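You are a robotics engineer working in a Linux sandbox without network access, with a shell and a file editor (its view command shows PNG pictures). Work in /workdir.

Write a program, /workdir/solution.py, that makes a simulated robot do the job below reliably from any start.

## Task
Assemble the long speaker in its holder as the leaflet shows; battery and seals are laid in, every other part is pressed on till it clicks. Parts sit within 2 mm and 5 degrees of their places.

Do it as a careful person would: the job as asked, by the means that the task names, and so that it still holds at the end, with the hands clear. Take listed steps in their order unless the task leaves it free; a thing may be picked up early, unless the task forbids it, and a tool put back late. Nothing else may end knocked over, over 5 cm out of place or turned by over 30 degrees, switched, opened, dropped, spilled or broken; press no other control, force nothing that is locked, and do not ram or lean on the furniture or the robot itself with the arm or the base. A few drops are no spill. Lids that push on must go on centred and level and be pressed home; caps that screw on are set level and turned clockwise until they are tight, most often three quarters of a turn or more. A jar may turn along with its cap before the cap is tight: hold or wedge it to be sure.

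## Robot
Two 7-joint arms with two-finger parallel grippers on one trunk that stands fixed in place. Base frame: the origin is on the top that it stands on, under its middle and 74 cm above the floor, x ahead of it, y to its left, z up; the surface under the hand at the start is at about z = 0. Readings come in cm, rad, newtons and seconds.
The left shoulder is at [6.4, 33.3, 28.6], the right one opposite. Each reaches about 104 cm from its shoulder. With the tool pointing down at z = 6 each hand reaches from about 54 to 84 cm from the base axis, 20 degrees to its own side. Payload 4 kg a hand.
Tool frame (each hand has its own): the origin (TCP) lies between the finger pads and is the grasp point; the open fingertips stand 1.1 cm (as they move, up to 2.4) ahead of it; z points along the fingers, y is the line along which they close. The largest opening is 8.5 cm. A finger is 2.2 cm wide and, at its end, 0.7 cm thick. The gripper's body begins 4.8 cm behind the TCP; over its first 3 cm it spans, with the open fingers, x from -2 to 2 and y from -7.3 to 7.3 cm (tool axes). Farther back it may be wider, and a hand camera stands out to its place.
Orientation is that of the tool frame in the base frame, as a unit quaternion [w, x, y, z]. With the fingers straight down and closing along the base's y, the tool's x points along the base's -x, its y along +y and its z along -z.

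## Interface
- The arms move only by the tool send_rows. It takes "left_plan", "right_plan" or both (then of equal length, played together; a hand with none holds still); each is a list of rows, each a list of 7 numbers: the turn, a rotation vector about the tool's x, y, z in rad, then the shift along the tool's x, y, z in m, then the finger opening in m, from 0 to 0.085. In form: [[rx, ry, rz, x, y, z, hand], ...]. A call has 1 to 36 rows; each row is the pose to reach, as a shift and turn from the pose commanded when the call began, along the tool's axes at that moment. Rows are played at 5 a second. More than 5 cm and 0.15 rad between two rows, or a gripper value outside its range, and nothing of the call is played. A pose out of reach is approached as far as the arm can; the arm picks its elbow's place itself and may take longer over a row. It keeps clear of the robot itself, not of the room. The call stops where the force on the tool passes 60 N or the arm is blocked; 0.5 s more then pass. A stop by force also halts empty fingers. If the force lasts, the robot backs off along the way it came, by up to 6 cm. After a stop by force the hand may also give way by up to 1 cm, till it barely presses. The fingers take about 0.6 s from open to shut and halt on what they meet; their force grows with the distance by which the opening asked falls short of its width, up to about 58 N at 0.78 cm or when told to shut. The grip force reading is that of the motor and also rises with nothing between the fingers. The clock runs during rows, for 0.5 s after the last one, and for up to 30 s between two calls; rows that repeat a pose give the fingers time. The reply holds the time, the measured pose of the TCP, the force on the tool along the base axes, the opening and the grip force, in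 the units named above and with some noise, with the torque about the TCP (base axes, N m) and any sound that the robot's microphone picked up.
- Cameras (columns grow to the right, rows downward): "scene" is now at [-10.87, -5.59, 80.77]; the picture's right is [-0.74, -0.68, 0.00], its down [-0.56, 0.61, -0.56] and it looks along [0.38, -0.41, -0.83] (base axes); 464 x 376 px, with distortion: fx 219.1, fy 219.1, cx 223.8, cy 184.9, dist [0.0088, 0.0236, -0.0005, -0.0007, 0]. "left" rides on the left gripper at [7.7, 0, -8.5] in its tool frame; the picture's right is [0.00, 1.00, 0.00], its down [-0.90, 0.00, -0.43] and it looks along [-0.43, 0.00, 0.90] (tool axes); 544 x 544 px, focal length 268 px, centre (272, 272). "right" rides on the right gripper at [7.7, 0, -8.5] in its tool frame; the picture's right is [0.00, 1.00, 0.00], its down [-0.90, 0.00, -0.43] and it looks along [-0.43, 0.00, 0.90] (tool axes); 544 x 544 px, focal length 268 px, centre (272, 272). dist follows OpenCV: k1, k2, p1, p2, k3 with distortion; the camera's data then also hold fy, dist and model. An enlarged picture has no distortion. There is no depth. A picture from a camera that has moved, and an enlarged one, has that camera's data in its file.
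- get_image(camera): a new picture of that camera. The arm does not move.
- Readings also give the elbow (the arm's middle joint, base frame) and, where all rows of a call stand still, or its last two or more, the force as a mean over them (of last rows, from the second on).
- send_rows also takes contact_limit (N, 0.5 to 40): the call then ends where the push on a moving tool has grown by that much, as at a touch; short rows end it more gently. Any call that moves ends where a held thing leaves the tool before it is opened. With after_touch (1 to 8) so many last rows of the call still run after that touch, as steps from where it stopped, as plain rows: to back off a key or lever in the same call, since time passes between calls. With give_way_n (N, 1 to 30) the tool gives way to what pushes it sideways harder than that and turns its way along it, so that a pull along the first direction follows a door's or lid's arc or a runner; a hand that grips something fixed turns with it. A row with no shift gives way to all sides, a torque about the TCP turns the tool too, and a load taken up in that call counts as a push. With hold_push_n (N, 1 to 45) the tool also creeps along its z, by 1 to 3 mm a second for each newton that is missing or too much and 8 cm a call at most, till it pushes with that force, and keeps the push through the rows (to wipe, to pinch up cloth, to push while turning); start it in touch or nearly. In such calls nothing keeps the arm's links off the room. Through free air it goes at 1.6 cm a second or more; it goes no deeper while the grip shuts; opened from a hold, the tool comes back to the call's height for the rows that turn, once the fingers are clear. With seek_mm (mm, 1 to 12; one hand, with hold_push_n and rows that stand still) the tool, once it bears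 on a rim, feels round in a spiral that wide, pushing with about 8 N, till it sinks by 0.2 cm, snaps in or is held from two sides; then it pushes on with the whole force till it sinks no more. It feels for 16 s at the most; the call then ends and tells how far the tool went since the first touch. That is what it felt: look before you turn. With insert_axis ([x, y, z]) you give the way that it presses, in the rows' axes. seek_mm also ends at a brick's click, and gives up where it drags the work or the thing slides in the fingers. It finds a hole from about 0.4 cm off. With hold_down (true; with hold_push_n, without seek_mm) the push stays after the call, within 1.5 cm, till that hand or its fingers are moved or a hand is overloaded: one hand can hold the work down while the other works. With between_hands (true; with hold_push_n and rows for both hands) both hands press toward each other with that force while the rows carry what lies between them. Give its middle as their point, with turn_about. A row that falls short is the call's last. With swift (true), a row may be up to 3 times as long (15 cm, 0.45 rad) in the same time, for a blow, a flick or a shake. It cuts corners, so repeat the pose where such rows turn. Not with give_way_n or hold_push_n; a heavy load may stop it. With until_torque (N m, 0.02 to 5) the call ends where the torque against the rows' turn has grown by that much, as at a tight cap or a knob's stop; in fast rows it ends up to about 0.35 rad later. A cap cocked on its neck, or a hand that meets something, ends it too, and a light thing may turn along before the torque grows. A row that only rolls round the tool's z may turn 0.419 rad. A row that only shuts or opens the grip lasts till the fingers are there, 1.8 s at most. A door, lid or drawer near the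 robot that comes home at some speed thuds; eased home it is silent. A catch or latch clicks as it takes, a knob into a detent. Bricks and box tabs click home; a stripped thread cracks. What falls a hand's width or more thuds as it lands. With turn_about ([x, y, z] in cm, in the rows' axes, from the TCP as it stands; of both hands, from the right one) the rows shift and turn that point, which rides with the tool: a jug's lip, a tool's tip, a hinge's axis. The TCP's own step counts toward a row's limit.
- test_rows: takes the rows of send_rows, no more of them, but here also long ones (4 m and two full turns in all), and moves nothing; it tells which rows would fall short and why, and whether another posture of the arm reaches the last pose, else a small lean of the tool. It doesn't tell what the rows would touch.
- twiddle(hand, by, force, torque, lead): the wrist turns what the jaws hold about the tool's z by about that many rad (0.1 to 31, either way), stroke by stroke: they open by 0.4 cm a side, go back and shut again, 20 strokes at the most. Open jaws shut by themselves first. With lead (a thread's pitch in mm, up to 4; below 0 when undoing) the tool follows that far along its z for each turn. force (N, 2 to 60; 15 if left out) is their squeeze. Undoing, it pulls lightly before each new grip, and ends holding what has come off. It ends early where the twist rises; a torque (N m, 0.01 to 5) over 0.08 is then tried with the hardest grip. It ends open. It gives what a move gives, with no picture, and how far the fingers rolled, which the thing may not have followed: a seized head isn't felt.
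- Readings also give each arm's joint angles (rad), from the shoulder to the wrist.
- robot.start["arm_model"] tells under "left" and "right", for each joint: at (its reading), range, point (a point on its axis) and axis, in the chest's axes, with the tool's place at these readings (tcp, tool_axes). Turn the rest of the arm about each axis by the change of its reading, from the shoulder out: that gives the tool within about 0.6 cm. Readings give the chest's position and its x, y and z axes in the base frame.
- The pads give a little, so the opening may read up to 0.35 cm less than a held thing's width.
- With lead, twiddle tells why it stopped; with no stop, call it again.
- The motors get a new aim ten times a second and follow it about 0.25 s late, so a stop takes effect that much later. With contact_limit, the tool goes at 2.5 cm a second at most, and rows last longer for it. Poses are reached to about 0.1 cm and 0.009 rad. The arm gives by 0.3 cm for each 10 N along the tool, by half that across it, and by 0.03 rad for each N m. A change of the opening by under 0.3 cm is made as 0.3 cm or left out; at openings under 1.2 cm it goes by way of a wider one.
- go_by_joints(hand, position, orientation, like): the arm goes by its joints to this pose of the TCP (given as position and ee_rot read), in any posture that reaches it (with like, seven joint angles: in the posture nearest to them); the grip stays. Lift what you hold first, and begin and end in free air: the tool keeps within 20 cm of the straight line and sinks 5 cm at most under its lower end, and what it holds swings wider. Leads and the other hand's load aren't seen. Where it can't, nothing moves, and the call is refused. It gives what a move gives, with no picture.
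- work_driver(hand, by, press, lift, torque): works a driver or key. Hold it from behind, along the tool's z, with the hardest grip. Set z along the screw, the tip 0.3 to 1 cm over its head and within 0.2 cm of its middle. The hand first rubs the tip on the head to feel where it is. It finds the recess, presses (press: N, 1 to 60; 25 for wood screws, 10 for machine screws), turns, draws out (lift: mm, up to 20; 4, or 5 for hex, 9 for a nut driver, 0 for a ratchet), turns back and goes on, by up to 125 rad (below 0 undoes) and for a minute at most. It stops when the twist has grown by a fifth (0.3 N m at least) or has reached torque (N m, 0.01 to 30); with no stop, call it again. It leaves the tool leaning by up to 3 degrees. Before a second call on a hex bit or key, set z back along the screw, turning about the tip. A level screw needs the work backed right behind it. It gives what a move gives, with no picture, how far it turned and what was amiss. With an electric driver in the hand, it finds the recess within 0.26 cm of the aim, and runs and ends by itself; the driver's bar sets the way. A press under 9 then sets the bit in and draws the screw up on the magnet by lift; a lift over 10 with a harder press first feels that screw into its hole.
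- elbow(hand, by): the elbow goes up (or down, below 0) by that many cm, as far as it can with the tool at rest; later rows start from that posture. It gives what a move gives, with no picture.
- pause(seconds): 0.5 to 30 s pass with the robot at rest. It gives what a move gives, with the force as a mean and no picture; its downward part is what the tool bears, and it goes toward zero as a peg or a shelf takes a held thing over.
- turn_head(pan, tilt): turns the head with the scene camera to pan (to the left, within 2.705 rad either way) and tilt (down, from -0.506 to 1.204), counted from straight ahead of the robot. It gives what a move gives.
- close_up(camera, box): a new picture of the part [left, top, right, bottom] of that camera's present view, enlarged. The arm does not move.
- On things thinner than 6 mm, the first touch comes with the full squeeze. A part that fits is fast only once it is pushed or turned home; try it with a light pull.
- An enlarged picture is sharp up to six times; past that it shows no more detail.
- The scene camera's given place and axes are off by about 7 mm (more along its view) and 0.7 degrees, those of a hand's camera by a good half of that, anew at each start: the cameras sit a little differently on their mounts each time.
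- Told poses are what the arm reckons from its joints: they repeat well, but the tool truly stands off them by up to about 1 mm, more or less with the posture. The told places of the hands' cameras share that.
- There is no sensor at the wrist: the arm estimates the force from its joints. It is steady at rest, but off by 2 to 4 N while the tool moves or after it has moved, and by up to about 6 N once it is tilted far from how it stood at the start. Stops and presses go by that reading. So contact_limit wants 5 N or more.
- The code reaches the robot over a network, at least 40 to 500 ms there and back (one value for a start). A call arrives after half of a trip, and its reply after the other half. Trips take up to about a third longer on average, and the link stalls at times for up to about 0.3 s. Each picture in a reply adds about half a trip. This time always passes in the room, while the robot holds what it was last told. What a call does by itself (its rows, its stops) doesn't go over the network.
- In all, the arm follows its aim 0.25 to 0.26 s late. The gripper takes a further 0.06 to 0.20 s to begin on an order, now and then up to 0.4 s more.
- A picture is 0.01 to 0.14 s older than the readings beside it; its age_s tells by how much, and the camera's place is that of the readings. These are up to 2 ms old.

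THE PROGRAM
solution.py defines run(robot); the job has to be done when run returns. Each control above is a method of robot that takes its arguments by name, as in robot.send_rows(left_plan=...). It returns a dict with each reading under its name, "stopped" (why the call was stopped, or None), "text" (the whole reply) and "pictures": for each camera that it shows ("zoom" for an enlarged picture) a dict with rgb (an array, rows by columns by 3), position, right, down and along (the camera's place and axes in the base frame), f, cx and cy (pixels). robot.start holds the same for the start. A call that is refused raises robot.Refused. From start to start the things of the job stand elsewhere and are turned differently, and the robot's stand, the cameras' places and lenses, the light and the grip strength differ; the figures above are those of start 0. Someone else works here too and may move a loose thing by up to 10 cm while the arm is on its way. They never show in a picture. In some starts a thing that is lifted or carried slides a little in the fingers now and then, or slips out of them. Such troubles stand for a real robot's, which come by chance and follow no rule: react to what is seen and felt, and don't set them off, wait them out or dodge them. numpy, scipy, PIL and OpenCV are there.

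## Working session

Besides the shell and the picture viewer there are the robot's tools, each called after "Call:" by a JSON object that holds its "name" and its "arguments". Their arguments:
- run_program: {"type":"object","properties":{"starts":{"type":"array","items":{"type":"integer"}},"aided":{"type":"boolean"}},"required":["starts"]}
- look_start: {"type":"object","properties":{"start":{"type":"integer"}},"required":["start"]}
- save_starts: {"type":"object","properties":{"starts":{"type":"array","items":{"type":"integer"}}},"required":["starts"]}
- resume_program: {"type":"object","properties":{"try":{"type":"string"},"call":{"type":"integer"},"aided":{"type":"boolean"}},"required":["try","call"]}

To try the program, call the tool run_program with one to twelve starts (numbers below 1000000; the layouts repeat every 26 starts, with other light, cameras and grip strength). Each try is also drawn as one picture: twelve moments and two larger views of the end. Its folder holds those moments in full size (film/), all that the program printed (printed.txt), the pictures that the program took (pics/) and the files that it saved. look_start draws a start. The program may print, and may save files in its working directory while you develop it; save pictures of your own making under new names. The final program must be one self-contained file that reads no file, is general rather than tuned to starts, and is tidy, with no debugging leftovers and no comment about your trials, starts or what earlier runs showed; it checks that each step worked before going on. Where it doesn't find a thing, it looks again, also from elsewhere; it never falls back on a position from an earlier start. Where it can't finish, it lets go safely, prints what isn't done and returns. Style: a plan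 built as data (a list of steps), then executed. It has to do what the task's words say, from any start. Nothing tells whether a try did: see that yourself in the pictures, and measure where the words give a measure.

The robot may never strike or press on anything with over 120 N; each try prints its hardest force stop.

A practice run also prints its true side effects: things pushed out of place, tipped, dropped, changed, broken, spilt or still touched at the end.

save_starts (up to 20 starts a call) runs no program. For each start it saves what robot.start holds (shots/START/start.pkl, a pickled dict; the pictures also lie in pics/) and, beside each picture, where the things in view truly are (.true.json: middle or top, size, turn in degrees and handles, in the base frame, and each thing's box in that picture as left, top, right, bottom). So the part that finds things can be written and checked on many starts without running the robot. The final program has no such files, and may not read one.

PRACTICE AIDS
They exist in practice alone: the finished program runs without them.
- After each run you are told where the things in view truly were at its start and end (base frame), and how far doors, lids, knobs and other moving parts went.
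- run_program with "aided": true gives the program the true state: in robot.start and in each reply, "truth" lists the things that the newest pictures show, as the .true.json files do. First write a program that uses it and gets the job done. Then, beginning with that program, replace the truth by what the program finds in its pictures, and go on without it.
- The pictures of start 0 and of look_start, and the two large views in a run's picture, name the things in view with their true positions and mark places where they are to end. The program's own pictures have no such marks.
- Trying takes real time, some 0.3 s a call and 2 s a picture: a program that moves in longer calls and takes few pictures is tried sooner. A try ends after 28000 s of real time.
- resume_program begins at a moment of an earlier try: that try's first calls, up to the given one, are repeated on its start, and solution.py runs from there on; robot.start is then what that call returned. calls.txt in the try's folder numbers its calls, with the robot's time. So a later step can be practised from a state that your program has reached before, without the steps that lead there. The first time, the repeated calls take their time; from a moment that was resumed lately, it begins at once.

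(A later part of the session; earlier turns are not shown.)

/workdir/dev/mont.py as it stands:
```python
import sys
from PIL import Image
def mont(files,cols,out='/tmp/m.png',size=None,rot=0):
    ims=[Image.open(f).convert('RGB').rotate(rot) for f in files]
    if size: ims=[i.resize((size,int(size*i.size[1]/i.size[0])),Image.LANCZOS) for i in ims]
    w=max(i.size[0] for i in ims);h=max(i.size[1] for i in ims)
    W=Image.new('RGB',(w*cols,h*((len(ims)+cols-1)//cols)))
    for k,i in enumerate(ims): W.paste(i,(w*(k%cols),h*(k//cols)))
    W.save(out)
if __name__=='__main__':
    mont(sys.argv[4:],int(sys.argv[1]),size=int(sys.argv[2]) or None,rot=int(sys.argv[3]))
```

```bash
cd /workdir && cat src/e_room.py src/f_survey.py src/g_scene.py
```

```text
# ---------------------------------------------------------------- keeping clear of things

TRUNK = Shape(50.0, *(rod(x, y, 12.2, 0, 33) for x, y, _ in SHOULDER.values()), rod(0, 0, 11.8, 0, 8),
              Block(-2, 0, 19.4, 6.4, 6.5, 11.5), Block(-1.5, 0, 7, 4, 11, 35), Block(-6, 0, 10, 4, 35, 65),
              Block(-10, 0, 22, 22, 65, 95))
IDLE_ARM = Shape(50.0, rod(0, 0, 14.8, 22, 76))
# The walls, the shelf and the neighbouring job, in the holder's frame.
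SURROUNDINGS = Shape(50.0, Block(81.5, 0, 40, 200, 0, 200), Block(0, 64.5, 300, 40, 0, 200), Block(58, -77, 80, 80, 0, 200),
                     Block(-39.7, 7.5, 20, 28, 0, 5), Block(-31.2, 7.5, 1.5, 21, 0, 14.8), Block(-85, 10, 80, 40, 0, 12),
                     Block(-80, 34, 90, 22, 0, 33))
LEAFLET = Shape(0.6, Block(0, 0, 42, 30.6, -0.6, 0, edges="top"))
LEAFLET_SLANT = np.radians(60)
DETOURS = (0, 0.6, 1.5, 3, 5, -2, 7.5, -4, 10, -7, 14, -10, 18, 23, 28, 34)


def leaflet_frame(foot):
    """The leaflet's pose from that of the middle of its lower edge."""
    slant = Rotation.from_euler("x", LEAFLET_SLANT).as_matrix()
    return foot @ pose(slant @ (0, 15.3, 0), slant)


def clearance(balls, things):
    """The least distance from the balls (x, y, z, radius) to any of the (shape, frame) pairs, up to 3 cm."""
    least = 3.0
    for shape, frame in things:
        centres = carry(inverse(frame), balls[:, :3])
        near = np.maximum(shape.low - centres, centres - shape.high).max(1) < balls[:, 3] + least
        if near.any():
            least = min(least, (shape.distance(centres[near]) - balls[near, 3]).min())
    return least


def placed(frame, balls):
    return np.c_[carry(frame, balls[:, :3]), balls[:, 3]]


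def room_for(side, tool, balls, things):
    """The clearance of the hand's balls and of its arm at a tool pose."""
    idle = IDLE_ARM, pose(SHOULDER[side] * (1, -1, 0))
    return clearance(np.vstack([placed(tool, balls), arm_balls(side, joints_for(side, tool))]), [idle, *things])


def balls_of(shape):
    """Points all over a shape's bounding box, as balls."""
    axes = [np.linspace(low, high, int((high - low) / 1.5) + 2) for low, high in zip(shape.low, shape.high)]
    points = np.stack(np.meshgrid(*axes), axis=-1).reshape(-1, 3)
    return np.c_[points, np.zeros(len(points))]


def bottom(tool, balls):
    return (placed(tool, balls) @ (0, 0, 1, -1)).min()


def lifted(side, tool, balls, things, floor):
    """The tool pose raised till the hand is over the floor, or as far towards that as there is room."""
    needed = min(room_for(side, tool, balls, things), 1.0) - 0.2
    while bottom(tool, balls) < floor:
        higher = shifted(tool, 1.5 * UP)
        if not reaches(side, higher, 6) or room_for(side, higher, balls, things) < needed:
            break
        tool = higher
    return tool


def postures(stops, stride):
    """Joint angles along straight lines through the stops, the first one left out."""
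    return [joints for first, last in zip(stops, stops[1:])
            for joints in np.linspace(first, last, int(np.abs(last - first)[:6].max() / stride) + 2)[1:]]


def bends(first, last):
    """Lists of postures to pass between two others: none, then ever wider and higher ones."""
    yield []
    chance = np.random.default_rng(0)
    for size in np.linspace(0.1, 1, 150):
        for count in (1, 2):
            on_line = first + np.sort(chance.random((count, 1)), axis=0) * (last - first)
            aside = chance.normal((0, -0.5, 0, 0, 0, 0.3, 0), (0.4, 0.4, 0, 0.6, 0.3, 0.4, 0.5), (count, 7))
            yield list(np.clip(on_line + size * aside, np.r_[JOINT_LOW[:6], -9], np.r_[JOINT_HIGH[:6], 9]))


def swing_route(hand, goal, balls, things, floor):
    """A tool pose over the hand, and postures from there to over the goal; none where there is no way."""
    ends = [lifted(hand.side, tool, balls, things, floor) for tool in (hand.pose, goal)]
    first, last = (joints_for(hand.side, tool) for tool in ends)
    first[6] += hand.winding()
    lowest = min(floor - 1, *(bottom(tool, balls) - 0.5 for tool in ends))
    spare = [room_for(hand.side, tool, balls, things) - 0.2 for tool in ends]

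    def clear(joints):
        tool = tool_at(hand.side, joints)
        needed = min(2.0, *(room + 3 * np.abs(joints - end)[:6].max() for room, end in zip(spare, (first, last))))
        return bottom(tool, balls) > lowest and room_for(hand.side, tool, balls, things) > needed

    for stops in ([first, *between_ends, last] for between_ends in bends(first, last)):
        if all(clear(joints) for count in (5, 50) for a, b in zip(stops, stops[1:]) for joints in np.linspace(a, b, count)):
            return ends[0], postures(stops, 0.9)
    return ends[0], []


def safe_height(side, tool, balls, things, floor, margin):
    """The tool pose moved up or down as little as it takes to be in reach and clear of everything, if it can be."""
    lowest = floor + tool[2, 3] - bottom(tool, balls)
    for change in DETOURS:
        there = at_height(tool, max(lowest, tool[2, 3]) + change)
        if there[2, 3] >= lowest and reaches(side, there, 6) and room_for(side, there, balls, things) > margin:
            return there
    return None


def courses(hand, goal):
    """Lists of tool poses from the hand to the goal: the straight one, then ever longer ones with a bend."""
    start, joints = hand.pose, joints_for(hand.side, goal) - joints_for(hand.side, hand.pose)
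    spin = joints[0] - joints[6] + hand.winding()
    spin += (yaw_of(goal) - yaw_of(start) - spin + np.pi) % (2 * np.pi) - np.pi
    tilt = step_of(inverse(start) @ pose(start[:3, 3], turn("z", -spin) @ goal[:3, :3]))
    height = min(start[2, 3], goal[2, 3])
    first, last = np.r_[start[:2, 3], 0], np.r_[goal[:2, 3], 1]
    strides = np.array([2, 2, 0.1 / max(abs(spin), np.linalg.norm(tilt), 0.01)])

    def through(*stops):
        marks = [a + (b - a) * share for a, b in zip(stops, stops[1:])
                 for share in np.linspace(0, 1, int(np.abs((b - a) / strides).max()) + 1, endpoint=False)]
        return [flat_pose(x, y, height, spin * share) @ pose(axes=start[:3, :3]) @ nudge(tilt * share)
                for x, y, share in [*marks, last]]

    yield through(first, last)
    bends = [np.array([x, y]) for x in range(12, 53, 8) for y in range(-72, 73, 8)]
    bends.sort(key=lambda bend: np.linalg.norm(bend - first[:2]) ** 2 + np.linalg.norm(bend - last[:2]) ** 2)
    for bend in bends[:50]:
        yield through(first, np.r_[bend, 0.5], last)
        yield through(first, np.r_[bend, 0], np.r_[bend, 1], last)


def route(hand, goal, balls, things, floor):
    """Tool poses from over the hand to over the goal, each at a safe height; none where there is no way."""
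    for margin, course in product((1.0, 0.1), courses(hand, goal)):
        way = list(takewhile(lambda tool: tool is not None,
                             (safe_height(hand.side, tool, balls, things, floor, margin) for tool in course)))
        if len(way) == len(course):
            return [at_height(tool, max(near[2, 3] for near in way[max(k - 2, 0):k + 3])) for k, tool in enumerate(way)]
    return []


# ---------------------------------------------------------------- choosing how to hold a part

LEANS = np.radians([0, 5, -5, 10, -10, 15, -15, 20, -20, 25, -25, 30, -30, 35, 40, 45, 50])
HOVER = 4.5


@dataclass(frozen=True)
class Hold:
    """One way to hold a part: the hand, the grip, the camera's side and the lean about the closing line."""
    side: str
    grip: Grip
    flip: bool
    lean: float

    @property
    def tool(self):
        """The tool's pose in the part's frame."""
        return tool_on(self.grip, self.flip, self.lean)

    @property
    def cost(self):
        off_centre = not self.grip.seats and bool(self.grip.x or self.grip.y)
        return (self.lean / (0.2 if self.lean > 0 else 0.15)) ** 2 + 3 * off_centre

    def resembles(self, other):
        return other is not None and replace(self, lean=other.lean) == other and abs(self.lean - other.lean) < 0.1


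@cache
def tool_on(grip, flip, lean):
    axes = turn("z", grip.direction + (np.pi / 2 if flip else -np.pi / 2)) @ DOWN @ turn("y", lean)
    x, back = np.meshgrid(np.linspace(-1.1, 1.1, 45), np.linspace(0, 2, 41))
    pad = np.c_[x.ravel(), np.zeros(x.size), tip_ahead(grip.width) - back.ravel()] @ axes.T
    height = grip.low - pad[:, 2].min()
    patch = pad[pad[:, 2] + height <= grip.high].mean(0)
    return pose((grip.x - patch[0], grip.y - patch[1], height), axes)


def holds_of(grips):
    return [Hold(side, grip, flip, lean) for lean in LEANS for side in SHOULDER for grip in grips
            for flip in (False, True) if not flip or grip.x or grip.y]


def twins(kind, frame):
    """The frames in which the part looks as it does in this one."""
    return [frame @ flat_pose(0, 0, 0, 2 * np.pi * k / kind.turns) for k in range(kind.turns)]


def strain(side, tool, opening, things, needed):
    """How awkward it is to bring the tool straight down to a pose; infinite where it cannot be done."""
    path = [shifted(tool, height * UP) for height in (0, HOVER + 2, 1.2, 3)]
    if not all(reaches(side, there) for there in path[:2]):
        return np.inf
    balls, room = gripper_balls(round(opening, 2)), 3.0
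    for there in path:
        room = min(room, room_for(side, there, balls, things))
        if room < needed or bottom(there, balls) < 0:
            return np.inf
    joints, wrist_room = joints_for(side, tool), room_for(side, path[1], balls[balls[:, 3] > 2.5], things)
    return (2 * max(0.6 - room, 0) + 40 * max(min(needed + 0.4, 0.1) - room, 0) + 0.7 * (3 - wrist_room)
            + 2 * max(abs(joints[6]) - 2, 0) ** 2 + 3 * max(0.8 - joints[3], 0))


def best_twin(hold, frames, opening, things, needed):
    """The strain and the frame of the handiest of a part's twin frames."""
    costs = [strain(hold.side, frame @ hold.tool, opening, things, needed) for frame in frames]
    return min(costs), frames[int(np.argmin(costs))]


# ---------------------------------------------------------------- finding things on the table

# For each colour: the logarithms of red and of blue over green (up to twice these), their leeway, and green's range.
COLOURS = {"orange": ((0.5, -0.65), 0.4, 40, 230), "red": ((0.6, -0.12), 0.4, 12, 160),
           "blue": ((-0.6, 0.4), 0.45, 30, 230), "green": ((-0.65, -0.45), 0.45, 30, 210),
           "copper": ((0.35, -0.55), 0.5, 25, 261), "black": ((0, -0.03), 0.3, 0, 145),
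           "white": ((0, -0.05), 0.27, 90, 261)}
FIRST_OUTLOOKS = [(side, pose((38.3, y, 43.5), turn("z", np.pi) @ DOWN))
                  for side, y in (("right", -25), ("right", -10), ("left", 10), ("right", -35))]
SEARCH_ORDER = GRILLE, BAFFLE, BOARD, BATTERY, SEAL, DRIVER, DISC, MODULE, BUTTON, KNOB, CLIP


@cache
def outlooks():
    """Hands and tool poses from which to look over the table."""
    return [(side, pose(SHOULDER[side] * (1, 1, 0) + turn("z", swing) @ (out, 0, height), turn("z", swing + yaw) @ DOWN))
            for side in SHOULDER for swing in np.linspace(-2.1, 2.1, 15)
            for out, height in ((27, 26), (27, 38), (37, 38), (44, 24), (54, 20)) for yaw in (np.pi, 2.1, -2.1, 1.2, -1.2)]


def in_sight(tool, spots, things):
    """How well the camera on a tool at this pose would see each of the spots, from 0 to 1."""
    camera = tool @ MOUNT
    local, rays = carry(inverse(camera), spots), camera[:3, 3] - spots
    worth = (np.abs(local[:, :2]).max(1) < 0.9 * local[:, 2]) * np.clip(55 * rays[:, 2] / (rays ** 2).sum(1), 0, 1) ** 2
    for shape, frame in [(gripper_shape(WIDE_OPEN), tool), *things]:
        back, seen = inverse(frame), worth > 0
        worth[seen] *= ~shape.hides(carry(back, camera[:3, 3]), carry(back, spots[seen]), 0.5)
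    return worth


def likely_places(view, shape, turns, spots):
    """Frames on the table, among the spots, where the view's edges are like those of the shape; the best first."""
    cell = 0.13 if shape.radius < 6 else 0.3
    low, high = spots[:, :2].min(0) - shape.radius, spots[:, :2].max(0) + shape.radius
    axes = [a + cell * np.arange(fft.next_fast_len(int((b - a) / cell))) for a, b in zip(low, high)]
    grid = np.stack(np.meshgrid(*axes), axis=-1)
    points, directions = shape.edges_seen(1e4 * UP)
    yaws = np.linspace(0, 2 * np.pi / turns, 1 if turns == ROUND else int(min(3 * shape.radius / cell, 72) / turns), endpoint=False)
    spectra = np.zeros((len(yaws), *grid.shape[:2]), np.complex64)
    levels = np.round(points[:, 2] / 0.7)
    for here in (levels == level for level in set(levels) if (levels == level).mean() > 0.15):
        from_above = sample(view.tone, view.project(np.dstack([grid, np.full(grid.shape[:2], points[here, 2].mean())])))
        field = fft.fft2(cv2.GaussianBlur(edge_field(from_above), (0, 0), 0.9).view(np.complex64)[..., 0])
        for spectrum, yaw in zip(spectra, yaws):
            pattern = np.zeros_like(spectrum)
            columns, rows, _ = np.rint(points[here] @ turn("z", yaw).T / cell).astype(int).T
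            np.add.at(pattern, (rows, columns), -doubled(directions[here] @ turn("z", yaw).T) @ (1, 1j))
            spectrum += field * fft.fft2(pattern).conj()
    scores = fft.ifft2(spectra).real
    best = scores.max(0)
    peaks = np.argwhere((best == cv2.dilate(best, np.ones((9, 9)))) & (best > 0.08 * len(points)))
    frames = [flat_pose(*grid[row, column], 0, yaws[scores[:, row, column].argmax()])
              for row, column in sorted(peaks, key=lambda peak: -best[tuple(peak)])]
    return [frame for frame in frames if np.linalg.norm(spots - frame[:3, 3], axis=1).min() < 3]


def colours_fit(view, shape, frame):
    """Whether the shape's top faces are in view and have their colours."""
    eye, samples = carry(inverse(frame), view.eye), {}
    share = np.stack(np.meshgrid(*[np.linspace(-0.5, 0.5, 21)] * 2), axis=-1).reshape(-1, 2)
    for block in (block for block in shape.blocks if block.colour):
        points = np.c_[share * (block.length, block.width) + (block.x, block.y), np.full(len(share), block.top + 0.01)]
        points = points[(block.outside(points) < -0.08) & ~shape.hides(eye, points)]
        samples.setdefault(block.colour, []).append(carry(frame, points))
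    for colour, points in samples.items():
        points = np.vstack(points)
        seen = view.shows(points)
        if seen.sum() <= 0.4 * len(seen):
            return False
        red, green, blue = np.median(sample(view.rgb, view.project(points[None, seen]))[0], axis=0) + 5
        hue, leeway, darkest, brightest = COLOURS[colour]
        tint = np.log([red / green, blue / green])
        off = np.linalg.norm(tint - np.outer(np.linspace(1, 2, 9), hue), axis=1).min()
        if off > leeway or not darkest < green < brightest:
            return False
    return True


def sightings(view, shape, turns, spots, things):
    """Fits of the shape to what the view shows lying among the spots, clear of the things; the best first."""
    frames = (frame for frame in likely_places(view, shape, turns, spots)
              if clearance(np.array([[*frame[:2, 3], 0.1, 0]]), things) > 0.3 and colours_fit(view, shape, frame))
    fits = [fit([view], shape, frame, lying_leeway(turns), reach=0.3) for frame in islice(frames, 6)]
    return sorted(fits, key=lambda found: -found.match)


def lying_leeway(turns):
    return 0.3, 0.3, 0.03, 0.003, 0.003, 0.08 * (turns != ROUND)


def lattice(xs, ys, height):
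    return np.array([(x, y, height) for x in xs for y in ys], float)


# ---------------------------------------------------------------- the plan

@dataclass(frozen=True)
class Step:
    """A part and its seat (x, y, z of its underside) in the shell's frame.

    Once it is less than entry over the seat it is past every edge that could catch it.
    """
    name: str
    kind: Kind
    seat: tuple
    entry: float
    free_along: bool = False


PLAN = [
    Step("battery", BATTERY, (-5.0, 0, 1.2), 0.35),
    Step("battery clip", CLIP, (-3.6, 0, 1.9), 0.5, free_along=True),
    Step("board", BOARD, (4.8, 0, 1.8), 0.35),
    Step("module", MODULE, (2.1, 0, 1.96), 0.27, free_along=True),
    Step("baffle", BAFFLE, (0, 0, 4.23), 0.35),
    Step("first seal", SEAL, (-6.6, 0, 5.23), 0.18),
    Step("second seal", SEAL, (2.8, 0, 5.23), 0.18),
    Step("first driver", DRIVER, (-6.6, 0, 3.78), 0.45),
    Step("second driver", DRIVER, (2.8, 0, 3.78), 0.45),
    Step("bass disc", DISC, (-1.9, 0, 4.73), 0.3),
    Step("button", BUTTON, (7.6, -1.5, 5.35), 0.4),
    Step("knob", KNOB, (7.6, 1.1, 5.35), 0.4),
    Step("grille", GRILLE, (-1.9, 0, 5.23), 0.35),
]


@cache
def assembly(steps):
    """The shell with the parts of these steps in their seats."""
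    return Shape(0.1, *SHELL.blocks, *(block.moved(*step.seat) for step in steps for block in step.kind.shape.blocks))


# ---------------------------------------------------------------- what lies where

REGRIP_COST = 5.0
APPROACH = 0.7


@dataclass(eq=False)
class Part:
    kind: Kind
    frame: np.ndarray


class Scene:
    """The furniture, the shell with the steps done so far, and the loose parts that have been seen."""

    def __init__(self):
        self.furniture = [(TRUNK, np.eye(4))]
        self.bench, self.shell = None, None
        self.loose, self.done = [], ()

    def things(self, without=None):
        built = [] if self.shell is None else [(assembly(self.done), self.shell), (HOLDER, self.shell)]
        return self.furniture + built + [(part.kind.shape, part.frame) for part in self.loose if part is not without]

    def missing(self, kind):
        return sum(step.kind is kind for step in PLAN[len(self.done):]) > sum(part.kind is kind for part in self.loose)

    def over_shell(self, frame):
        return SHELL.box.outside(carry(inverse(self.shell), frame[:3, 3])) < 0.5

    def table_spots(self):
        """Places on the table where a part might lie."""
        spots = carry(self.bench, lattice(range(-30, 58, 3), range(-33, 41, 3), 0.5))
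        fixed = [*self.furniture, (HOLDER, self.shell)]
        return spots[[clearance(np.array([[*spot, 0]]), fixed) > 0.2 for spot in spots]]

    def free_spots(self, part):
        """Frames on the table where the part can lie with room round it, the nearest first."""
        reach = np.linalg.norm(part.kind.shape.high[:2])
        places = carry(self.bench, lattice(range(-24, 41, 4), range(-24, 21, 4), 0))
        places = [place for place in places if clearance(np.array([[*place, reach]]), self.things(part)) > 2.5]
        places.sort(key=lambda place: np.linalg.norm(place - [part.frame[:3, 3], self.shell[:3, 3]], axis=1).sum())
        yaws = np.arange(0, 2 * np.pi / part.kind.turns, np.pi / 6)
        return [flat_pose(*place, yaw) for place in places for yaw in yaws]

    def spot_for(self, part, *holds):
        """A frame on the table where the first hold can lay the part down and the others can take it up."""
        things = self.things(part)
        for spot in self.free_spots(part):
            frames = twins(part.kind, spot)
            if all(best_twin(hold, frames, hold.grip.width + 1.0, things, 0.8)[0] < 1.5 for hold in holds):
                return best_twin(holds[0], frames, holds[0].grip.width + 1.0, things, 0.8)[1]
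        return None

    def pick_strain(self, hold, part):
        return best_twin(hold, twins(part.kind, part.frame), hold.grip.width + APPROACH, self.things(part), -0.3)

    def seat_strain(self, hold, step, part=None):
        frames = twins(step.kind, self.shell @ pose(step.seat + hold.grip.drop * UP))[:1 if hold.grip.slide else None]
        return best_twin(hold, frames, hold.grip.width + hold.grip.slack, self.things(part), -0.03)
```

```bash
cd /workdir && cat src/h_job.py
```

```text
# ---------------------------------------------------------------- doing the job

ATTEMPTS = 7
LOOKS = 6


class Search:
    """Tells where the way into a seat most likely is, given the places where the part caught."""

    def __init__(self, free_along):
        self.spots = np.stack(np.meshgrid(*[np.linspace(-0.4, 0.4, 81)] * 2), axis=-1).reshape(-1, 2)
        self.odds = np.exp(-(self.spots ** 2).sum(1) / (2 * 0.1 ** 2))
        self.window = np.array([np.inf if free_along else 0.055, 0.055])
        self.hops_left = 12 if free_along else 30

    def next_after(self, missed):
        self.hops_left -= 1
        if self.hops_left < 0:
            raise Trouble("it does not go in")
        self.odds *= 1 - 0.95 * np.exp(-(((self.spots - missed) / self.window) ** 4).sum(1))
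        return self.spots[self.odds.argmax()]


class Job:
    def __init__(self, robot):
        self.scene = Scene()
        self.hands = {side: Hand(robot, side) for side in SHOULDER}
        self.hand = None
        self.hold, self.failed_holds = None, []
        self.spots, self.unseen = None, None

    # -- moving about

    def travel(self, hand, goal):
        """Takes the hand to the goal: an empty one high and by the joints, a full one along a low line."""
        balls, things = gripper_balls(round(hand.width, 1)), self.scene.things(hand.part)
        if hand.part:
            balls = np.vstack([balls, placed(hand.held, balls_of(hand.part.kind.shape))])
        floor = 26 if self.scene.shell is None else 2.5 if hand.part else 10
        far = np.abs(joints_for(hand.side, goal) - hand.joints).max() > 0.35
        moves = (self.swing, self.glide) if far and not hand.part else (self.glide, self.swing)
        if not any(move(hand, goal, balls, things, floor) for move in moves):
            raise Trouble(f"there is no way for the {hand.side} hand")

    @staticmethod
    def glide(hand, goal, balls, things, floor):
        way = route(hand, goal, balls, things, min(floor, max(bottom(tool, balls) for tool in (hand.pose, goal))))
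        if way:
            hand.go(way[0], *way, way[-1], goal, stride=1.2 if hand.part else 3.0)
        return bool(way)

    @staticmethod
    def swing(hand, goal, balls, things, floor):
        start, way = swing_route(hand, goal, balls, things, floor)
        if way and (start[2, 3] > hand.pose[2, 3] or not hand.part and abs(hand.opening - hand.width) > 0.3):
            hand.go(start)
        arrived = bool(way) and all(map(hand.swing_to, way))
        if arrived:
            hand.go(goal)
        return arrived

    def park(self, hand):
        """Folds the arm up, turned away from the other one as far as the room allows."""
        outward = np.sign(SHOULDER[hand.side][1])
        for swing in outward * np.arange(1.3, -0.3, -0.15):
            tool = pose(SHOULDER[hand.side] + turn("z", swing) @ (27, 0, 10), turn("z", swing + np.pi) @ DOWN)
            if room_for(hand.side, tool, gripper_balls(WIDE_OPEN), self.scene.things()) >= 3:
                return self.travel(hand, tool)

    def bring(self, side, opening, goal):
        """Brings the empty hand of that side to the goal, with the other one out of its way."""
        hand = self.hands[side]
        if self.hand is not hand:
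            self.park(self.hands["left" if side == "right" else "right"])
            self.hand = hand
        if hand.mount_error is None:
            hand.calibrate()
        hand.opening = opening
        self.travel(hand, goal)
        return hand

    # -- finding things

    def find_workplace(self):
        """Finds the shell in its holder and the leaflet behind it, then the parts."""
        scene = self.scene
        for side, tool in FIRST_OUTLOOKS:
            view = self.bring(side, WIDE_OPEN, tool).look_round(scene.things())
            spots = lattice(range(6, 61, 3), range(-75, 46, 3), 0.5)
            for seen in sightings(view, SHELL_IN_HOLDER, 2, spots[view.shows(spots)], scene.things())[:2]:
                if self.confirm_workplace(view, seen.frame):
                    self.spots = scene.table_spots()
                    self.unseen = np.ones(len(self.spots))
                    return self.take_stock(view)
        raise Trouble("the holder and the leaflet are not to be seen")

    def confirm_workplace(self, overview, frame):
        scene = self.scene
        view = self.hand.look_at(SHELL_IN_HOLDER, frame, 1, scene.things())
        holder = find([view], SHELL_IN_HOLDER, frame, (0.3, 0.3, 0.03, 0.002, 0.002, 0.02))
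        ways_round = [on_table(holder.frame) @ flat_pose(0, 0, 0, yaw) for yaw in (0, np.pi)]
        bench = max(ways_round, key=lambda way: way[0, 1])
        foot = bench @ pose((0, 23, 0))
        leaflet = find([overview], LEAFLET, leaflet_frame(foot), (3, 1.5, 0.01, 0.002, 0.002, 0.05), foot, 0.3)
        if min(holder.match, leaflet.match) < 0.5:
            return False
        view.hiders.append((Shape(9.0, SHELL.blocks[0]), bench))
        scene.shell = max(ways_round, key=lambda way: fit([view], FITTINGS, way, (0.1, 0.1, 0.03, 0, 0, 0.005)).match)
        scene.bench = bench
        scene.furniture += [(SURROUNDINGS, bench), (LEAFLET, leaflet.frame)]
        return True

    def survey(self, kinds, at_least=0):
        """Looks over the table from one place after another till no part of these kinds is missing."""
        for look in range(LOOKS):
            if look >= at_least and not any(map(self.scene.missing, kinds)):
                return
            things, balls = self.scene.things(), gripper_balls(WIDE_OPEN)
            free = [(side, tool) for side, tool in outlooks()
                    if reaches(side, tool) and room_for(side, tool, balls, things) >= 3]
            worth = [in_sight(tool, self.spots, things) @ self.unseen * (1 if side == self.hand.side else 0.7)
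                     for side, tool in free]
            side, tool = free[np.argmax(worth)]
            self.take_stock(self.bring(side, WIDE_OPEN, tool).look_round(()))

    def take_stock(self, view):
        """Forgets the parts that are gone from the view, and adds the missing ones that it shows."""
        scene, gripper = self.scene, view.hiders[:1]
        for part in [part for part in scene.loose if not scene.over_shell(part.frame)]:
            shape, view.hiders = part.kind.shape, gripper + scene.things(part)
            if (view.shows(carry(part.frame, shape.corners)).all()
                    and find([view], shape, part.frame, lying_leeway(part.kind.turns), grain=0.1).match < 0.35):
                scene.loose.remove(part)
        for kind in filter(scene.missing, SEARCH_ORDER):
            view.hiders = gripper + scene.things()
            for seen in sightings(view, kind.shape, kind.turns, self.spots[view.shows(self.spots)], scene.things())[:4]:
                if seen.match > 0.35 and scene.missing(kind):
                    self.confirm_part(kind, seen.frame)
        self.unseen *= 1 - 0.9 * in_sight(self.hand.pose, self.spots, scene.things())

    def confirm_part(self, kind, frame):
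        things = self.scene.things()
        if any(gap(part.frame, frame) < 1.5 for part in self.scene.loose):
            return
        view = self.hand.look_at(kind.shape, frame, 1.5, things)
        yaws = (0, np.pi) if kind.turns == 1 else (0,)
        fits = [find([view], kind.shape, frame @ flat_pose(0, 0, 0, yaw), lying_leeway(kind.turns)) for yaw in yaws]
        best = max(fits, key=lambda found: found.match)
        if best.match > 0.5 and colours_fit(view, kind.shape, best.frame):
            self.scene.loose.append(Part(kind, on_table(best.frame)))

    def sight_shell(self, step, part):
        """The shell's frame near the step's seat, as the working hand sees it."""
        scene = self.scene
        view = self.hand.look_at(SHELL, scene.shell, 0, [(part.kind.shape, part.frame)])
        leeway = 0.12, 0.12, 0.05, 0.002, 0.002, 0.005
        found = find([view], assembly(scene.done), scene.shell, leeway, scene.shell @ pose(step.seat))
        if found.match < 0.4:
            raise Trouble("the shell is not to be seen")
        return found.frame

    # -- choosing holds

    def ranked(self, grips, strain_of):
        """The feasible holds with their costs, the cheapest first."""
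        costs = {hold: hold.cost + strain_of(hold)[0] + 1.5 * (hold.side != self.hand.side)
                 + 3 * sum(map(hold.resembles, self.failed_holds)) for hold in holds_of(grips)}
        return {hold: costs[hold] for hold in sorted(costs, key=costs.get) if costs[hold] < np.inf}

    def choose(self, step):
        """The handiest part for the step, the hold to pick it with, and where to regrip it if that is better."""
        scene, ways = self.scene, []
        parts = [part for part in scene.loose if part.kind is step.kind]
        for part in [part for part in parts if scene.over_shell(part.frame)] or parts:
            seating = self.ranked([grip for grip in step.kind.grips if grip.seats],
                                  lambda hold: scene.seat_strain(hold, step, part))
            picking = self.ranked(step.kind.grips, lambda hold: scene.pick_strain(hold, part))
            ways += [(seating[hold] + picking[hold], part, hold, None) for hold in seating if hold in picking]
            pairs = [(picking[first] + 2 * seating[second] + REGRIP_COST, first, second)
                     for first in list(picking)[:3] for second in list(seating)[:2]]
            for cost, first, second in sorted(pairs, key=lambda pair: pair[0]):
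                if all(cost < way[0] for way in ways) and (spot := scene.spot_for(part, first, second)) is not None:
                    ways.append((cost, part, first, spot))
        if not ways:
            raise Trouble("no hand can take it from where it lies" if parts else "it is not to be found")
        return min(ways, key=lambda way: way[0])[1:]

    # -- handling parts

    def take(self, part, hold):
        """Picks the part up."""
        scene, shape, grip = self.scene, part.kind.shape, hold.grip
        self.hold, part.frame = hold, scene.pick_strain(hold, part)[1]
        hand = self.bring(hold.side, min(grip.width + 2.5, WIDE_OPEN), shifted(part.frame @ hold.tool, HOVER * UP))
        view = hand.look_at(shape, part.frame, 1.0, [(assembly(scene.done), scene.shell)])
        found = find([view], shape, part.frame, lying_leeway(part.kind.turns))
        if found.match < 0.4:
            scene.loose.remove(part)
            raise Trouble("it is no longer where it was")
        part.frame = found.frame if scene.over_shell(found.frame) else on_table(found.frame)
        tool = part.frame @ hold.tool
        if strain(hand.side, tool, grip.width + APPROACH, scene.things(part), -0.45) == np.inf:
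            raise Trouble("there is no room for the fingers")
        hand.opening = grip.width + APPROACH
        hand.go(shifted(tool, (shape.high[2] - grip.low + 0.5) * UP), contact_limit=15)
        hand.go(tool, stride=0.4, contact_limit=10)
        hand.set_opening(grip.width - grip.squeeze)
        hand.part, hand.held = part, inverse(hand.pose) @ part.frame
        hand.feel_part()
        self.sight_held((0.1, 0.025, 0.025, 0.005, 0.005, 0.02))
        hand.rise(1.5)

    def sight_held(self, leeway):
        """Finds how the part really lies in the hand."""
        hand, part, shape = self.hand, self.hand.part, self.hand.part.kind.shape
        view, pads = hand.look_at(shape, part.frame, 0.6), hand.pose @ pose((0, 0, tip_ahead(hand.width) - 0.3))
        steady = fit([view], shape, part.frame, leeway, pads)
        moved = find([view], shape, part.frame, (0.25, 0.05, 0.25, 0.01, 0.08, 0.02), pads)
        slid = moved.match > steady.match + 0.1 and view.apart(shape, steady.frame, moved.frame) > 0.12
        part.frame = moved.frame if slid else steady.frame
        hand.held = inverse(hand.pose) @ part.frame
        if slid or steady.match < 0.35:
            raise Trouble("it has slid in the fingers")

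    def lay_down(self, spot):
        """Puts the held part on the table."""
        hand, part = self.hand, self.hand.part
        goal = spot @ inverse(hand.held)
        self.travel(hand, shifted(goal, 2.5 * UP))
        hand.go(shifted(goal, 0.9 * UP), stride=0.6, contact_limit=10)
        hand.follow([shifted(goal, -0.4 * UP)], 0.15, contact_limit=6)
        hand.part, part.frame = None, on_table(part.frame)
        hand.set_opening(hand.width + 1.0)
        hand.rise(HOVER)

    def fetch(self, step):
        """Takes a part for the step, in a hold that can seat it."""
        for _ in range(3):
            part, hold, spot = self.choose(step)
            self.take(part, hold)
            if spot is None:
                return part
            self.lay_down(spot)
        raise Trouble("no hold suits it")

    def aim_at_seat(self, step):
        """Brings the held part over its seat; gives the shell's frame and the tool pose that seats the part."""
        hand, scene, part = self.hand, self.scene, self.hand.part
        seat = inverse(scene.shell) @ scene.seat_strain(self.hold, step, part)[1]
        height = max(assembly(scene.done).high[2] - step.seat[2], 0) + 1.2
        self.travel(hand, shifted(scene.shell @ seat, height * UP) @ inverse(hand.held))
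        self.sight_held((0.05, 0.03, 0.03, 0.01, 0.03, 0.02))
        shell = self.sight_shell(step, part)
        return shell, shell @ seat @ inverse(hand.held)

    def lower(self, step, goal):
        """Lowers the held part to its seat, feeling for the way in where it catches."""
        hand, axes = self.hand, self.scene.shell[:3, :2]
        search, hop = Search(step.free_along), np.zeros(3)
        hand.go(at_height(goal, hand.pose[2, 3]), stride=1)
        hand.follow([shifted(goal, 2.2 * UP)], 0.8, contact_limit=8)
        while True:
            hand.follow([shifted(goal, hop - 0.25 * UP)], 0.15, contact_limit=6)
            caught = hand.pose[2, 3] - goal[2, 3]
            if caught < step.entry:
                return
            while hand.pose[2, 3] - goal[2, 3] > caught - 0.15:
                missed = (hand.pose[:3, 3] - goal[:3, 3]) * (1, 1, 0)
                hand.aim = shifted(hand.aim, 0.6 * (missed - hop))
                hop = axes @ search.next_after(missed @ axes)
                over, aside = (shifted(goal, place + (caught + 0.15) * UP) for place in (missed, hop))
                hand.play([over, over, aside, aside, *[shifted(aside, -0.45 * UP)] * 2], loaded=True)

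    def ring_on(self, goal):
        """Lowers a ring till a finger meets the collar, and circles so that it slips over it."""
        hand = self.hand
        hand.go(at_height(goal, hand.pose[2, 3]), stride=1)
        hand.go(shifted(goal, 0.4 * UP), stride=0.4)
        hand.follow([shifted(goal, -0.2 * UP)], 0.1, contact_limit=5)
        centre = at_height(goal, hand.pose[2, 3] + 0.03)
        hand.play([shifted(centre, turn("z", 0.7 * k) @ (0.03 + 0.006 * k, 0, 0)) for k in range(20)] + [centre] * 2)

    def let_go(self):
        hand, grip = self.hand, self.hold.grip
        hand.part = None
        hand.set_opening(grip.width + grip.slack + 0.1 * (grip.slide > 0))
        if grip.slide:
            hand.follow([shifted(hand.pose, self.scene.shell[:3, 0] * grip.slide)], 0.25)
            hand.set_opening(grip.width - 0.6)
        hand.follow([shifted(hand.pose, 4 * UP)], 0.5)

    def press_home(self, step, part, shell):
        """Presses the part with the fingertips."""
        seats, things = twins(step.kind, shell @ pose(step.seat)), self.scene.things(part)
        choices = self.ranked(step.kind.presses, lambda hold: best_twin(hold, seats, hold.grip.width, things, 0.05))
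        if not choices:
            raise Trouble("no hand can press it")
        hold = next(iter(choices))
        tool = best_twin(hold, seats, hold.grip.width, things, 0.05)[1] @ hold.tool
        hand = self.bring(hold.side, hold.grip.width, shifted(tool, HOVER * UP))
        hand.go(shifted(tool, 1.2 * UP), stride=1, contact_limit=10)
        hand.follow([shifted(tool, -0.3 * UP)], 0.15, contact_limit=6)
        hand.press(52, 0.8)
        hand.follow([shifted(hand.pose, UP)], 0.5)
        hand.rise(HOVER - 1)

    def check_seated(self, step, part):
        """Makes sure by sight that the part lies in its seat."""
        hand, shape = self.hand, step.kind.shape
        hand.set_opening(WIDE_OPEN)
        seat = self.sight_shell(step, part) @ pose(step.seat)
        view = hand.look_at(shape, seat, 0.8, [(assembly(self.scene.done), self.scene.shell)])
        found = find([view], shape, seat, (0.12, 0.12, 0.1, 0.04, 0.04, 0.03 * (step.kind.turns != ROUND)))
        if found.match < 0.35:
            self.scene.loose.remove(part)
            raise Trouble("it is not at its seat")
        part.frame, error = found.frame, step_of(inverse(seat) @ found.frame)
        if np.linalg.norm(error[:2]) > 0.17 or error[2] > 0.17 or np.linalg.norm(error[3:]) > 0.07:
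            raise Trouble("it lies askew")

    def clicks(self):
        return sum(hand.clicks for hand in self.hands.values())

    def install(self, step):
        """Takes a part to its seat and makes sure that it is home."""
        part = self.fetch(step)
        shell, goal = self.aim_at_seat(step)
        clicks = self.clicks()
        if self.hold.grip.drop:
            self.ring_on(goal)
        else:
            self.lower(step, goal)
        if step.kind.presses:
            self.hand.press(13, self.hand.pose[2, 3] - goal[2, 3] + 0.15)
        self.let_go()
        if not step.kind.presses:
            self.check_seated(step, part)
        for _ in range(3):
            if step.kind.presses and self.clicks() == clicks:
                self.press_home(step, part, shell)
        if step.kind.presses and self.clicks() == clicks:
            raise Trouble("it does not click")
        self.scene.loose.remove(part)
        self.scene.done += (step,)

    def free_hand(self):
        """Backs the hand off, and lays down what it holds."""
        hand = self.hand
        if not hand.part:
            hand.set_opening(max(hand.opening, hand.width + 0.3))
        hand.follow([shifted(hand.pose, HOVER * UP)], 0.5, contact_limit=20)
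        if hand.part:
            spot = self.scene.spot_for(hand.part, self.hold)
            if spot is None:
                raise Trouble("there is no place to lay it down")
            self.lay_down(spot)

    def recover(self, step):
        """Empties the hand and looks again at what lies round the place of the trouble."""
        self.failed_holds.append(self.hold)
        distances = np.linalg.norm(self.spots[:, :2] - self.hand.pose[:2, 3], axis=1)
        self.unseen = 0.03 + np.exp(-(distances / 12) ** 2)
        self.free_hand()
        self.survey([step.kind], at_least=1)

    def perform(self, step):
        self.failed_holds = []
        for attempt in range(ATTEMPTS):
            try:
                if attempt:
                    self.recover(step)
                return self.install(step)
            except Trouble as trouble:
                print(f"{step.name}: {trouble}")
        raise Trouble(f"the {step.name} could not be put in")


def run(robot):
    job = Job(robot)
    try:
        job.find_workplace()
        job.survey(SEARCH_ORDER)
        for step in PLAN:
            job.perform(step)
    except Trouble as trouble:
        print(f"Stopped: {trouble}")
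    try:
        job.free_hand()
        job.park(job.hand)
    except Trouble as trouble:
        print(f"While drawing back: {trouble}")
    undone = [step.name for step in PLAN[len(job.scene.done):]]
    print(f"Not done: {', '.join(undone)}." if undone else "The speaker is assembled.")
```

```bash
cd /workdir && cat dev/dbg.py dev/build.sh dev/sub.py dev/lab2.py dev/t6.py; ls runs | tail -20; nproc; free -g
```

```text
import pickle, time, os, sys, traceback
from PIL import Image
np.set_printoptions(precision=3,suppress=True,linewidth=200)
COUNT=[0]; LOG=[None]; NCALL=[0]; LAST=[{}]; T0=time.time(); JOB=[None]
def log(*a):
    if LOG[0] is None: LOG[0]=open('log.txt','a',buffering=1)
    print(f'[{NCALL[0]}]',*a,file=LOG[0])
def shape_name(s):
    for k in SEARCH_ORDER:
        if k.shape is s: return k.name.replace(' ','_')
    return {id(LEAFLET):'leaflet',id(SHELL_IN_HOLDER):'holder'}.get(id(s),'fingers' if isinstance(s,FingerEdges) else 'shell')
def keep(name,view,**kw):
    pickle.dump(dict(png=cv2.imencode('.png',view.rgb)[1],camera=view.camera,f=view.focal,c=view.centre+.5,tool=view.hiders[0][1] if view.hiders else None,
        width=-1 if not view.hiders else round(2*(view.hiders[0][0].blocks[0].y-.35),1),**kw),open(name+'.pkl','wb'))
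def state(job):
    s=job.scene
    return dict(loose=[(p.kind.name,p.frame) for p in s.loose],done=len(s.done),shell=s.shell,bench=s.bench,leaf=[f for sh,f in s.furniture if sh is LEAFLET],
      hands={k:(h.mount_error,h.offset,h.opening) for k,h in job.hands.items()},working=job.hand.side if job.hand else None)
_find=find
def find(views,shape,frame,leeway,pivot=None,grain=.06):
    found=_find(views,shape,frame,leeway,pivot,grain); tag=sys._getframe(1).f_code.co_name
    if tag=='<listcomp>': tag=sys._getframe(2).f_code.co_name
    if tag=='take_stock' and found.match>.5: return found
    COUNT[0]+=1; name=f"{COUNT[0]:03d}_{tag}_{shape_name(shape)}"; view=views[0]
    log('FIND',name,'match %.2f'%found.match,step_of(inverse(frame)@found.frame),'at',found.frame[:3,3].round(2),round(np.degrees(yaw_of(found.frame))))
    im=(255*(view.rgb/255.)**.7).astype(np.uint8)
    for u in view.edges(shape,found.frame)[1]: cv2.circle(im,(int(u[0]*16),int(u[1]*16)),10,(255,0,255),-1,cv2.LINE_AA,4)
    Image.fromarray(im).save(name+'.jpg',quality=85)
    keep(name,view,before=frame,frame=found.frame,leeway=leeway,pivot=pivot,state=state(JOB[0]),match=found.match)
    return found
_fit=fit
def fit(views,shape,frame,leeway,pivot=None,*a,**k):
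    found=_fit(views,shape,frame,leeway,pivot,*a,**k); tag=sys._getframe(1).f_code.co_name
    if tag in('sight_held','<lambda>'): log('FIT ',tag,'match %.2f'%found.match,step_of(inverse(frame)@found.frame))
    return found
_sightings=sightings
def sightings(view,shape,turns,spots,things):
    r=_sightings(view,shape,turns,spots,things); log('  seen',shape_name(shape),' '.join('%.2f@%.1f,%.1f'%(f.match,*f.frame[:2,3]) for f in r[:4])); return r
_round=Hand.look_round
def look_round(self,things):
    v=_round(self,things); COUNT[0]+=1; name=f'{COUNT[0]:03d}_round'; keep(name,v,state=state(JOB[0])); Image.fromarray(v.rgb).save(name+'.jpg',quality=85); log('ROUND',name,self.side,self.pose[:3,3].round()); return v
Hand.look_round=look_round
_read=Hand.read
def read(self,reply):
    _read(self,reply); f=sys._getframe(1); names=[]
    while f and len(names)<5:
        if f.f_code.co_name not in('play','g','<listcomp>'): names.append(f.f_code.co_name)
        f=f.f_back
    who=[n for n in names if n not in('follow','go','set_opening','rise','wrapped')]
    log('  ',self.side[0],names[0],who[0] if who else '',self.pose[:3,3].round(2),'F',self.force.round(0),'w',self.width,'g',reply[self.side+'_grip_force'],'t',reply['clock'],'j3 %.2f'%self.joints[2],reply.get('heard') or '',(self.stopped or '').replace('the force on the tool changed by as much as was asked','TOUCH').split('; the commanded')[0][:110])
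Hand.read=read
def wrap(name,show):
    f=getattr(Job,name)
    def wrapped(self,*a,**k):
        log(name.upper(),show(self,*a,**k))
        try: return f(self,*a,**k)
        except Trouble as e:
            if name in('install','recover'): log('TROUBLE',e)
            if name=='install' and 'to be found' in str(e): raise SystemError('lost')
            raise
    setattr(Job,name,wrapped)
def save(job,step):
    pickle.dump(state(job),open(f'state_{NCALL[0]}.pkl','wb')); return step.name+f' real {time.time()-T0:.0f}'
wrap('perform',save); wrap('install',lambda j,s:s.name); wrap('recover',lambda j,s:'')
wrap('take',lambda j,p,h:f'{p.kind.name} {p.frame[:2,3].round(1)} {h.side} lean {np.degrees(h.lean):.0f} flip {h.flip} grip {p.kind.grips.index(h.grip)}')
wrap('lay_down',lambda j,s:s[:2,3].round(1)); wrap('lower',lambda j,s,g:g[:3,3].round(2)); wrap('ring_on',lambda j,g:g[:3,3].round(2))
_init=Job.__init__
def init(self,robot): _init(self,robot); JOB[0]=self
Job.__init__=init
class Counted:
    def __init__(s,r): s.r=r; s.start=r.start; s.Refused=r.Refused
    def __getattr__(s,k):
        f=getattr(s.r,k)
        def g(**kw):
            NCALL[0]+=1
            try: r=f(**kw)
            except s.Refused as e: log('REFUSED',k,str(e)[:200]); raise
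            if k=='close_up' and r.get('heard'): log('   heard',r['heard'])
            return r
        return g
KINDS={k.name:k for k in SEARCH_ORDER}
def load_state(job,d):
    s=job.scene; s.loose=[Part(KINDS[k],f) for k,f in d['loose']]; s.done=tuple(PLAN[:d['done']]); s.shell=d['shell']; s.bench=d['bench']
    s.furniture+=[(SURROUNDINGS,s.bench)]+[(LEAFLET,f) for f in d['leaf']]; job.hand=job.hands[d['working']]
    for k,v in d['hands'].items(): h=job.hands[k]; h.mount_error,h.offset,h.opening=v
    job.spots=s.table_spots(); job.unseen=np.ones(len(job.spots))
RESUME=None
_run=run
def run(robot):
    if RESUME:
        NCALL[0]=int(RESUME.split('_')[-1][:-4]); Job.find_workplace=lambda job: load_state(job,pickle.load(open(RESUME,'rb')))
        _p=Job.perform; Job.perform=lambda job,step: None if step in job.scene.done else _p(job,step)
    try: _run(Counted(robot))
    except SystemError as e: print(e)
    except Exception: print(traceback.format_exc()[-900:])
    print('real',round(time.time()-T0),'calls',NCALL[0])
#!/bin/bash
# build.sh [extra dev files]: concatenates src + extras into solution.py
cd /workdir; cat src/*.py "$@" > solution.py; python -m py_compile solution.py && wc -l solution.py
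def sub(f,a,b):
    f='/workdir/'+f; s=open(f).read(); assert s.count(a)==1,(f,s.count(a),a); open(f,'w').write(s.replace(a,b))
def between(f,a,b,new):
    """replace from a (incl.) up to b (excl.)"""
    f='/workdir/'+f; s=open(f).read(); assert s.count(a)==1,(f,s.count(a),a); i=s.index(a); j=s.index(b,i+1) if b else len(s); open(f,'w').write(s[:i]+new+s[j:])
import sys,pickle,glob,json,os,time
sys.path.insert(0,'/workdir/dev')
for _f in sorted(glob.glob('/workdir/src/*.py')): exec(compile(open(_f).read(),_f,'exec'))
from PIL import Image
from mont import mont
np.set_printoptions(precision=3,suppress=True,linewidth=200)
KINDS={k.name:k for k in SEARCH_ORDER}
def load(f): return pickle.load(open(f,'rb'))
def overlay(v,objs,name,gamma=.7,scale=1):
    im=(255*(v.rgb/255.)**gamma).astype(np.uint8); im=cv2.resize(im,None,fx=scale,fy=scale,interpolation=cv2.INTER_CUBIC)
    for sh,T in objs:
        for u in (v.edges(sh,T)[1]+.5)*scale-.5: cv2.circle(im,(int(u[0]*16),int(u[1]*16)),12,(255,0,255),-1,cv2.LINE_AA,4)
    Image.fromarray(im).save(name); return name
def kept(f):
    d=load(f); rgb=d['rgb'] if 'rgb' in d else cv2.imdecode(d['png'],1)
    v=View(dict(rgb=rgb,f=d['f'],cx=d['c'][0],cy=d['c'][1]),d['camera'],[(gripper_shape(round(d.get('width',8.5),1)),d['tool'])] if d.get('tool') is not None else []); v.d=d; return v
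def scene_of(d):
    s=Scene(); s.loose=[Part(KINDS[k],f) for k,f in d['loose']]; s.done=tuple(PLAN[:d['done']]); s.shell=d['shell']; s.bench=d['bench']
    if s.bench is not None: s.furniture+=[(SURROUNDINGS,s.bench)]+[(LEAFLET,f) for f in d['leaf']]
    return s
def ray(v,u): return v.camera[:3,:3]@np.r_[(np.array(u)-v.centre)/v.focal,1]
def ground(v,u,z=0): r=ray(v,u); return v.eye+r*(z-v.eye[2])/r[2]
def tri(*vu):
    A=0;b=0
    for v,u in vu: r=unit(ray(v,u)); M=np.eye(3)-np.outer(r,r); A=A+M; b=b+M@v.eye
    return np.linalg.solve(A,b)
exec(open('/workdir/dev/lab2.py').read())
# offline walk through the whole job with ideal motions: planner + routes
NAMES={'battery pack':BATTERY,'white battery clip':CLIP,'circuit board':BOARD,'red wireless module':MODULE,'black baffle':BAFFLE,'orange seal':SEAL,'bar driver':DRIVER,'silver bass disc':DISC,'orange power button':BUTTON,'ribbed volume knob':KNOB,'long grille':GRILLE}
class Fake:
    def __init__(s,st): s.start=st
def layout(s):
    seen={}
    for f in glob.glob(f'/workdir/shots/{s}/pics/*.true.json'):
        d=json.load(open(f)); d=d if isinstance(d,list) else d['things']
        for t in d: seen[(t['name'],round(t['centre'][0]/3),round(t['centre'][1]/3))]=t
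    return list(seen.values())
def setp(h,T): h.reading=h.aim=T; h.joints=joints_for(h.side,T); h.width=h.opening
def mkjob(s,log):
    job=Job(Fake(load(f'/workdir/shots/{s}/start.pkl'))); sc=job.scene
    for t in layout(s):
        fr=flat_pose(*t['centre'][:2],0,np.radians(t['yaw']))
        if t['name'] in NAMES: sc.loose.append(Part(NAMES[t['name']],fr))
        if t['name']=='header card': sc.shell=flat_pose(t['centre'][0]-7.5,t['centre'][1]-31.2,0,-np.pi/2)
        if t['name']=='long grey shell': sc.shell=flat_pose(*t['centre'][:2],0,-np.pi/2)
    if sc.shell is None: return None
    sc.bench=sc.shell; sc.furniture+=[(SURROUNDINGS,sc.shell),(LEAFLET,leaflet_frame(sc.shell@pose((0,22.5,0))))]
    def glide(hand,goal,balls,things,floor):
        t=time.time(); w=route(hand,goal,balls,things,floor)
        if not w or not hand.part and np.abs(joints_for(hand.side,goal)-hand.joints).max()>.35 or time.time()-t>2: log.append(f"[{'G' if w else 'noG'}{'c' if hand.part else 'e'} {time.time()-t:.0f}s]")
        if w: setp(hand,goal)
        return bool(w)
    def swing(hand,goal,balls,things,floor):
        t=time.time(); st,w=swing_route(hand,goal,balls,things,floor)
        if not w or hand.part or time.time()-t>2: log.append(f"[{'S' if w else 'noS'}{'c' if hand.part else 'e'} {time.time()-t:.0f}s]")
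        if w: setp(hand,goal)
        return bool(w)
    job.glide=glide; job.swing=swing
    for h in job.hands.values(): h.mount_error=np.eye(4)
    return job
if __name__=='__main__':
  for s in map(int,sys.argv[1:]):
    out=[]; job=mkjob(s,out)
    if job is None: continue
    sc=job.scene; t=time.time(); job.bring('right',8.5,FIRST_OUTLOOKS[0][1])
    for step in PLAN:
      if any(p.kind is step.kind for p in sc.loose):
        part=[p for p in sc.loose if p.kind is step.kind][0]
        try:
            for k in range(3):
                part,hold,spot=job.choose(step)
                out.append(f"{hold.side[0]}{np.degrees(hold.lean):.0f}"+('>' if spot is not None else ''))
                part.frame=sc.pick_strain(hold,part)[1]
                h=job.bring(hold.side,min(hold.grip.width+2.5,8.5),shifted(part.frame@hold.tool,HOVER*UP)); h.opening=hold.grip.width
                setp(h,shifted(part.frame@hold.tool,1.5*UP)); h.part,h.held=part,inverse(hold.tool)
                if spot is not None:
                    job.travel(h,shifted(spot@hold.tool,2.5*UP)); part.frame=spot; h.part=None; continue
                seat=sc.seat_strain(hold,step,part)[1]
                job.travel(h,shifted(seat@hold.tool,(max(assembly(sc.done).high[2]-step.seat[2],0)+1.2)*UP)); h.part=None; break
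        except Trouble as e: out.append('XXX '+str(e)); job.hand.part=None
        sc.loose.remove(part)
      else: out.append('-')
      sc.done+=(step,)
    print(s,sc.shell[:2,3].round(),' '.join(out),round(time.time()-t),flush=True)
029_start9
030_start9
031_start9
032_start9
033_start0
033_start16
033_start19
033_start21
033_start24
033_start5
033_start7
033_start8
034_start26
035_start27
035_start28
036_start28
037_start29
037_start30
037_start31
037_start32
2
               total        used        free      shared  buff/cache   available
Mem:               3           0           3           0           0           3
Swap:              0           0           0
```

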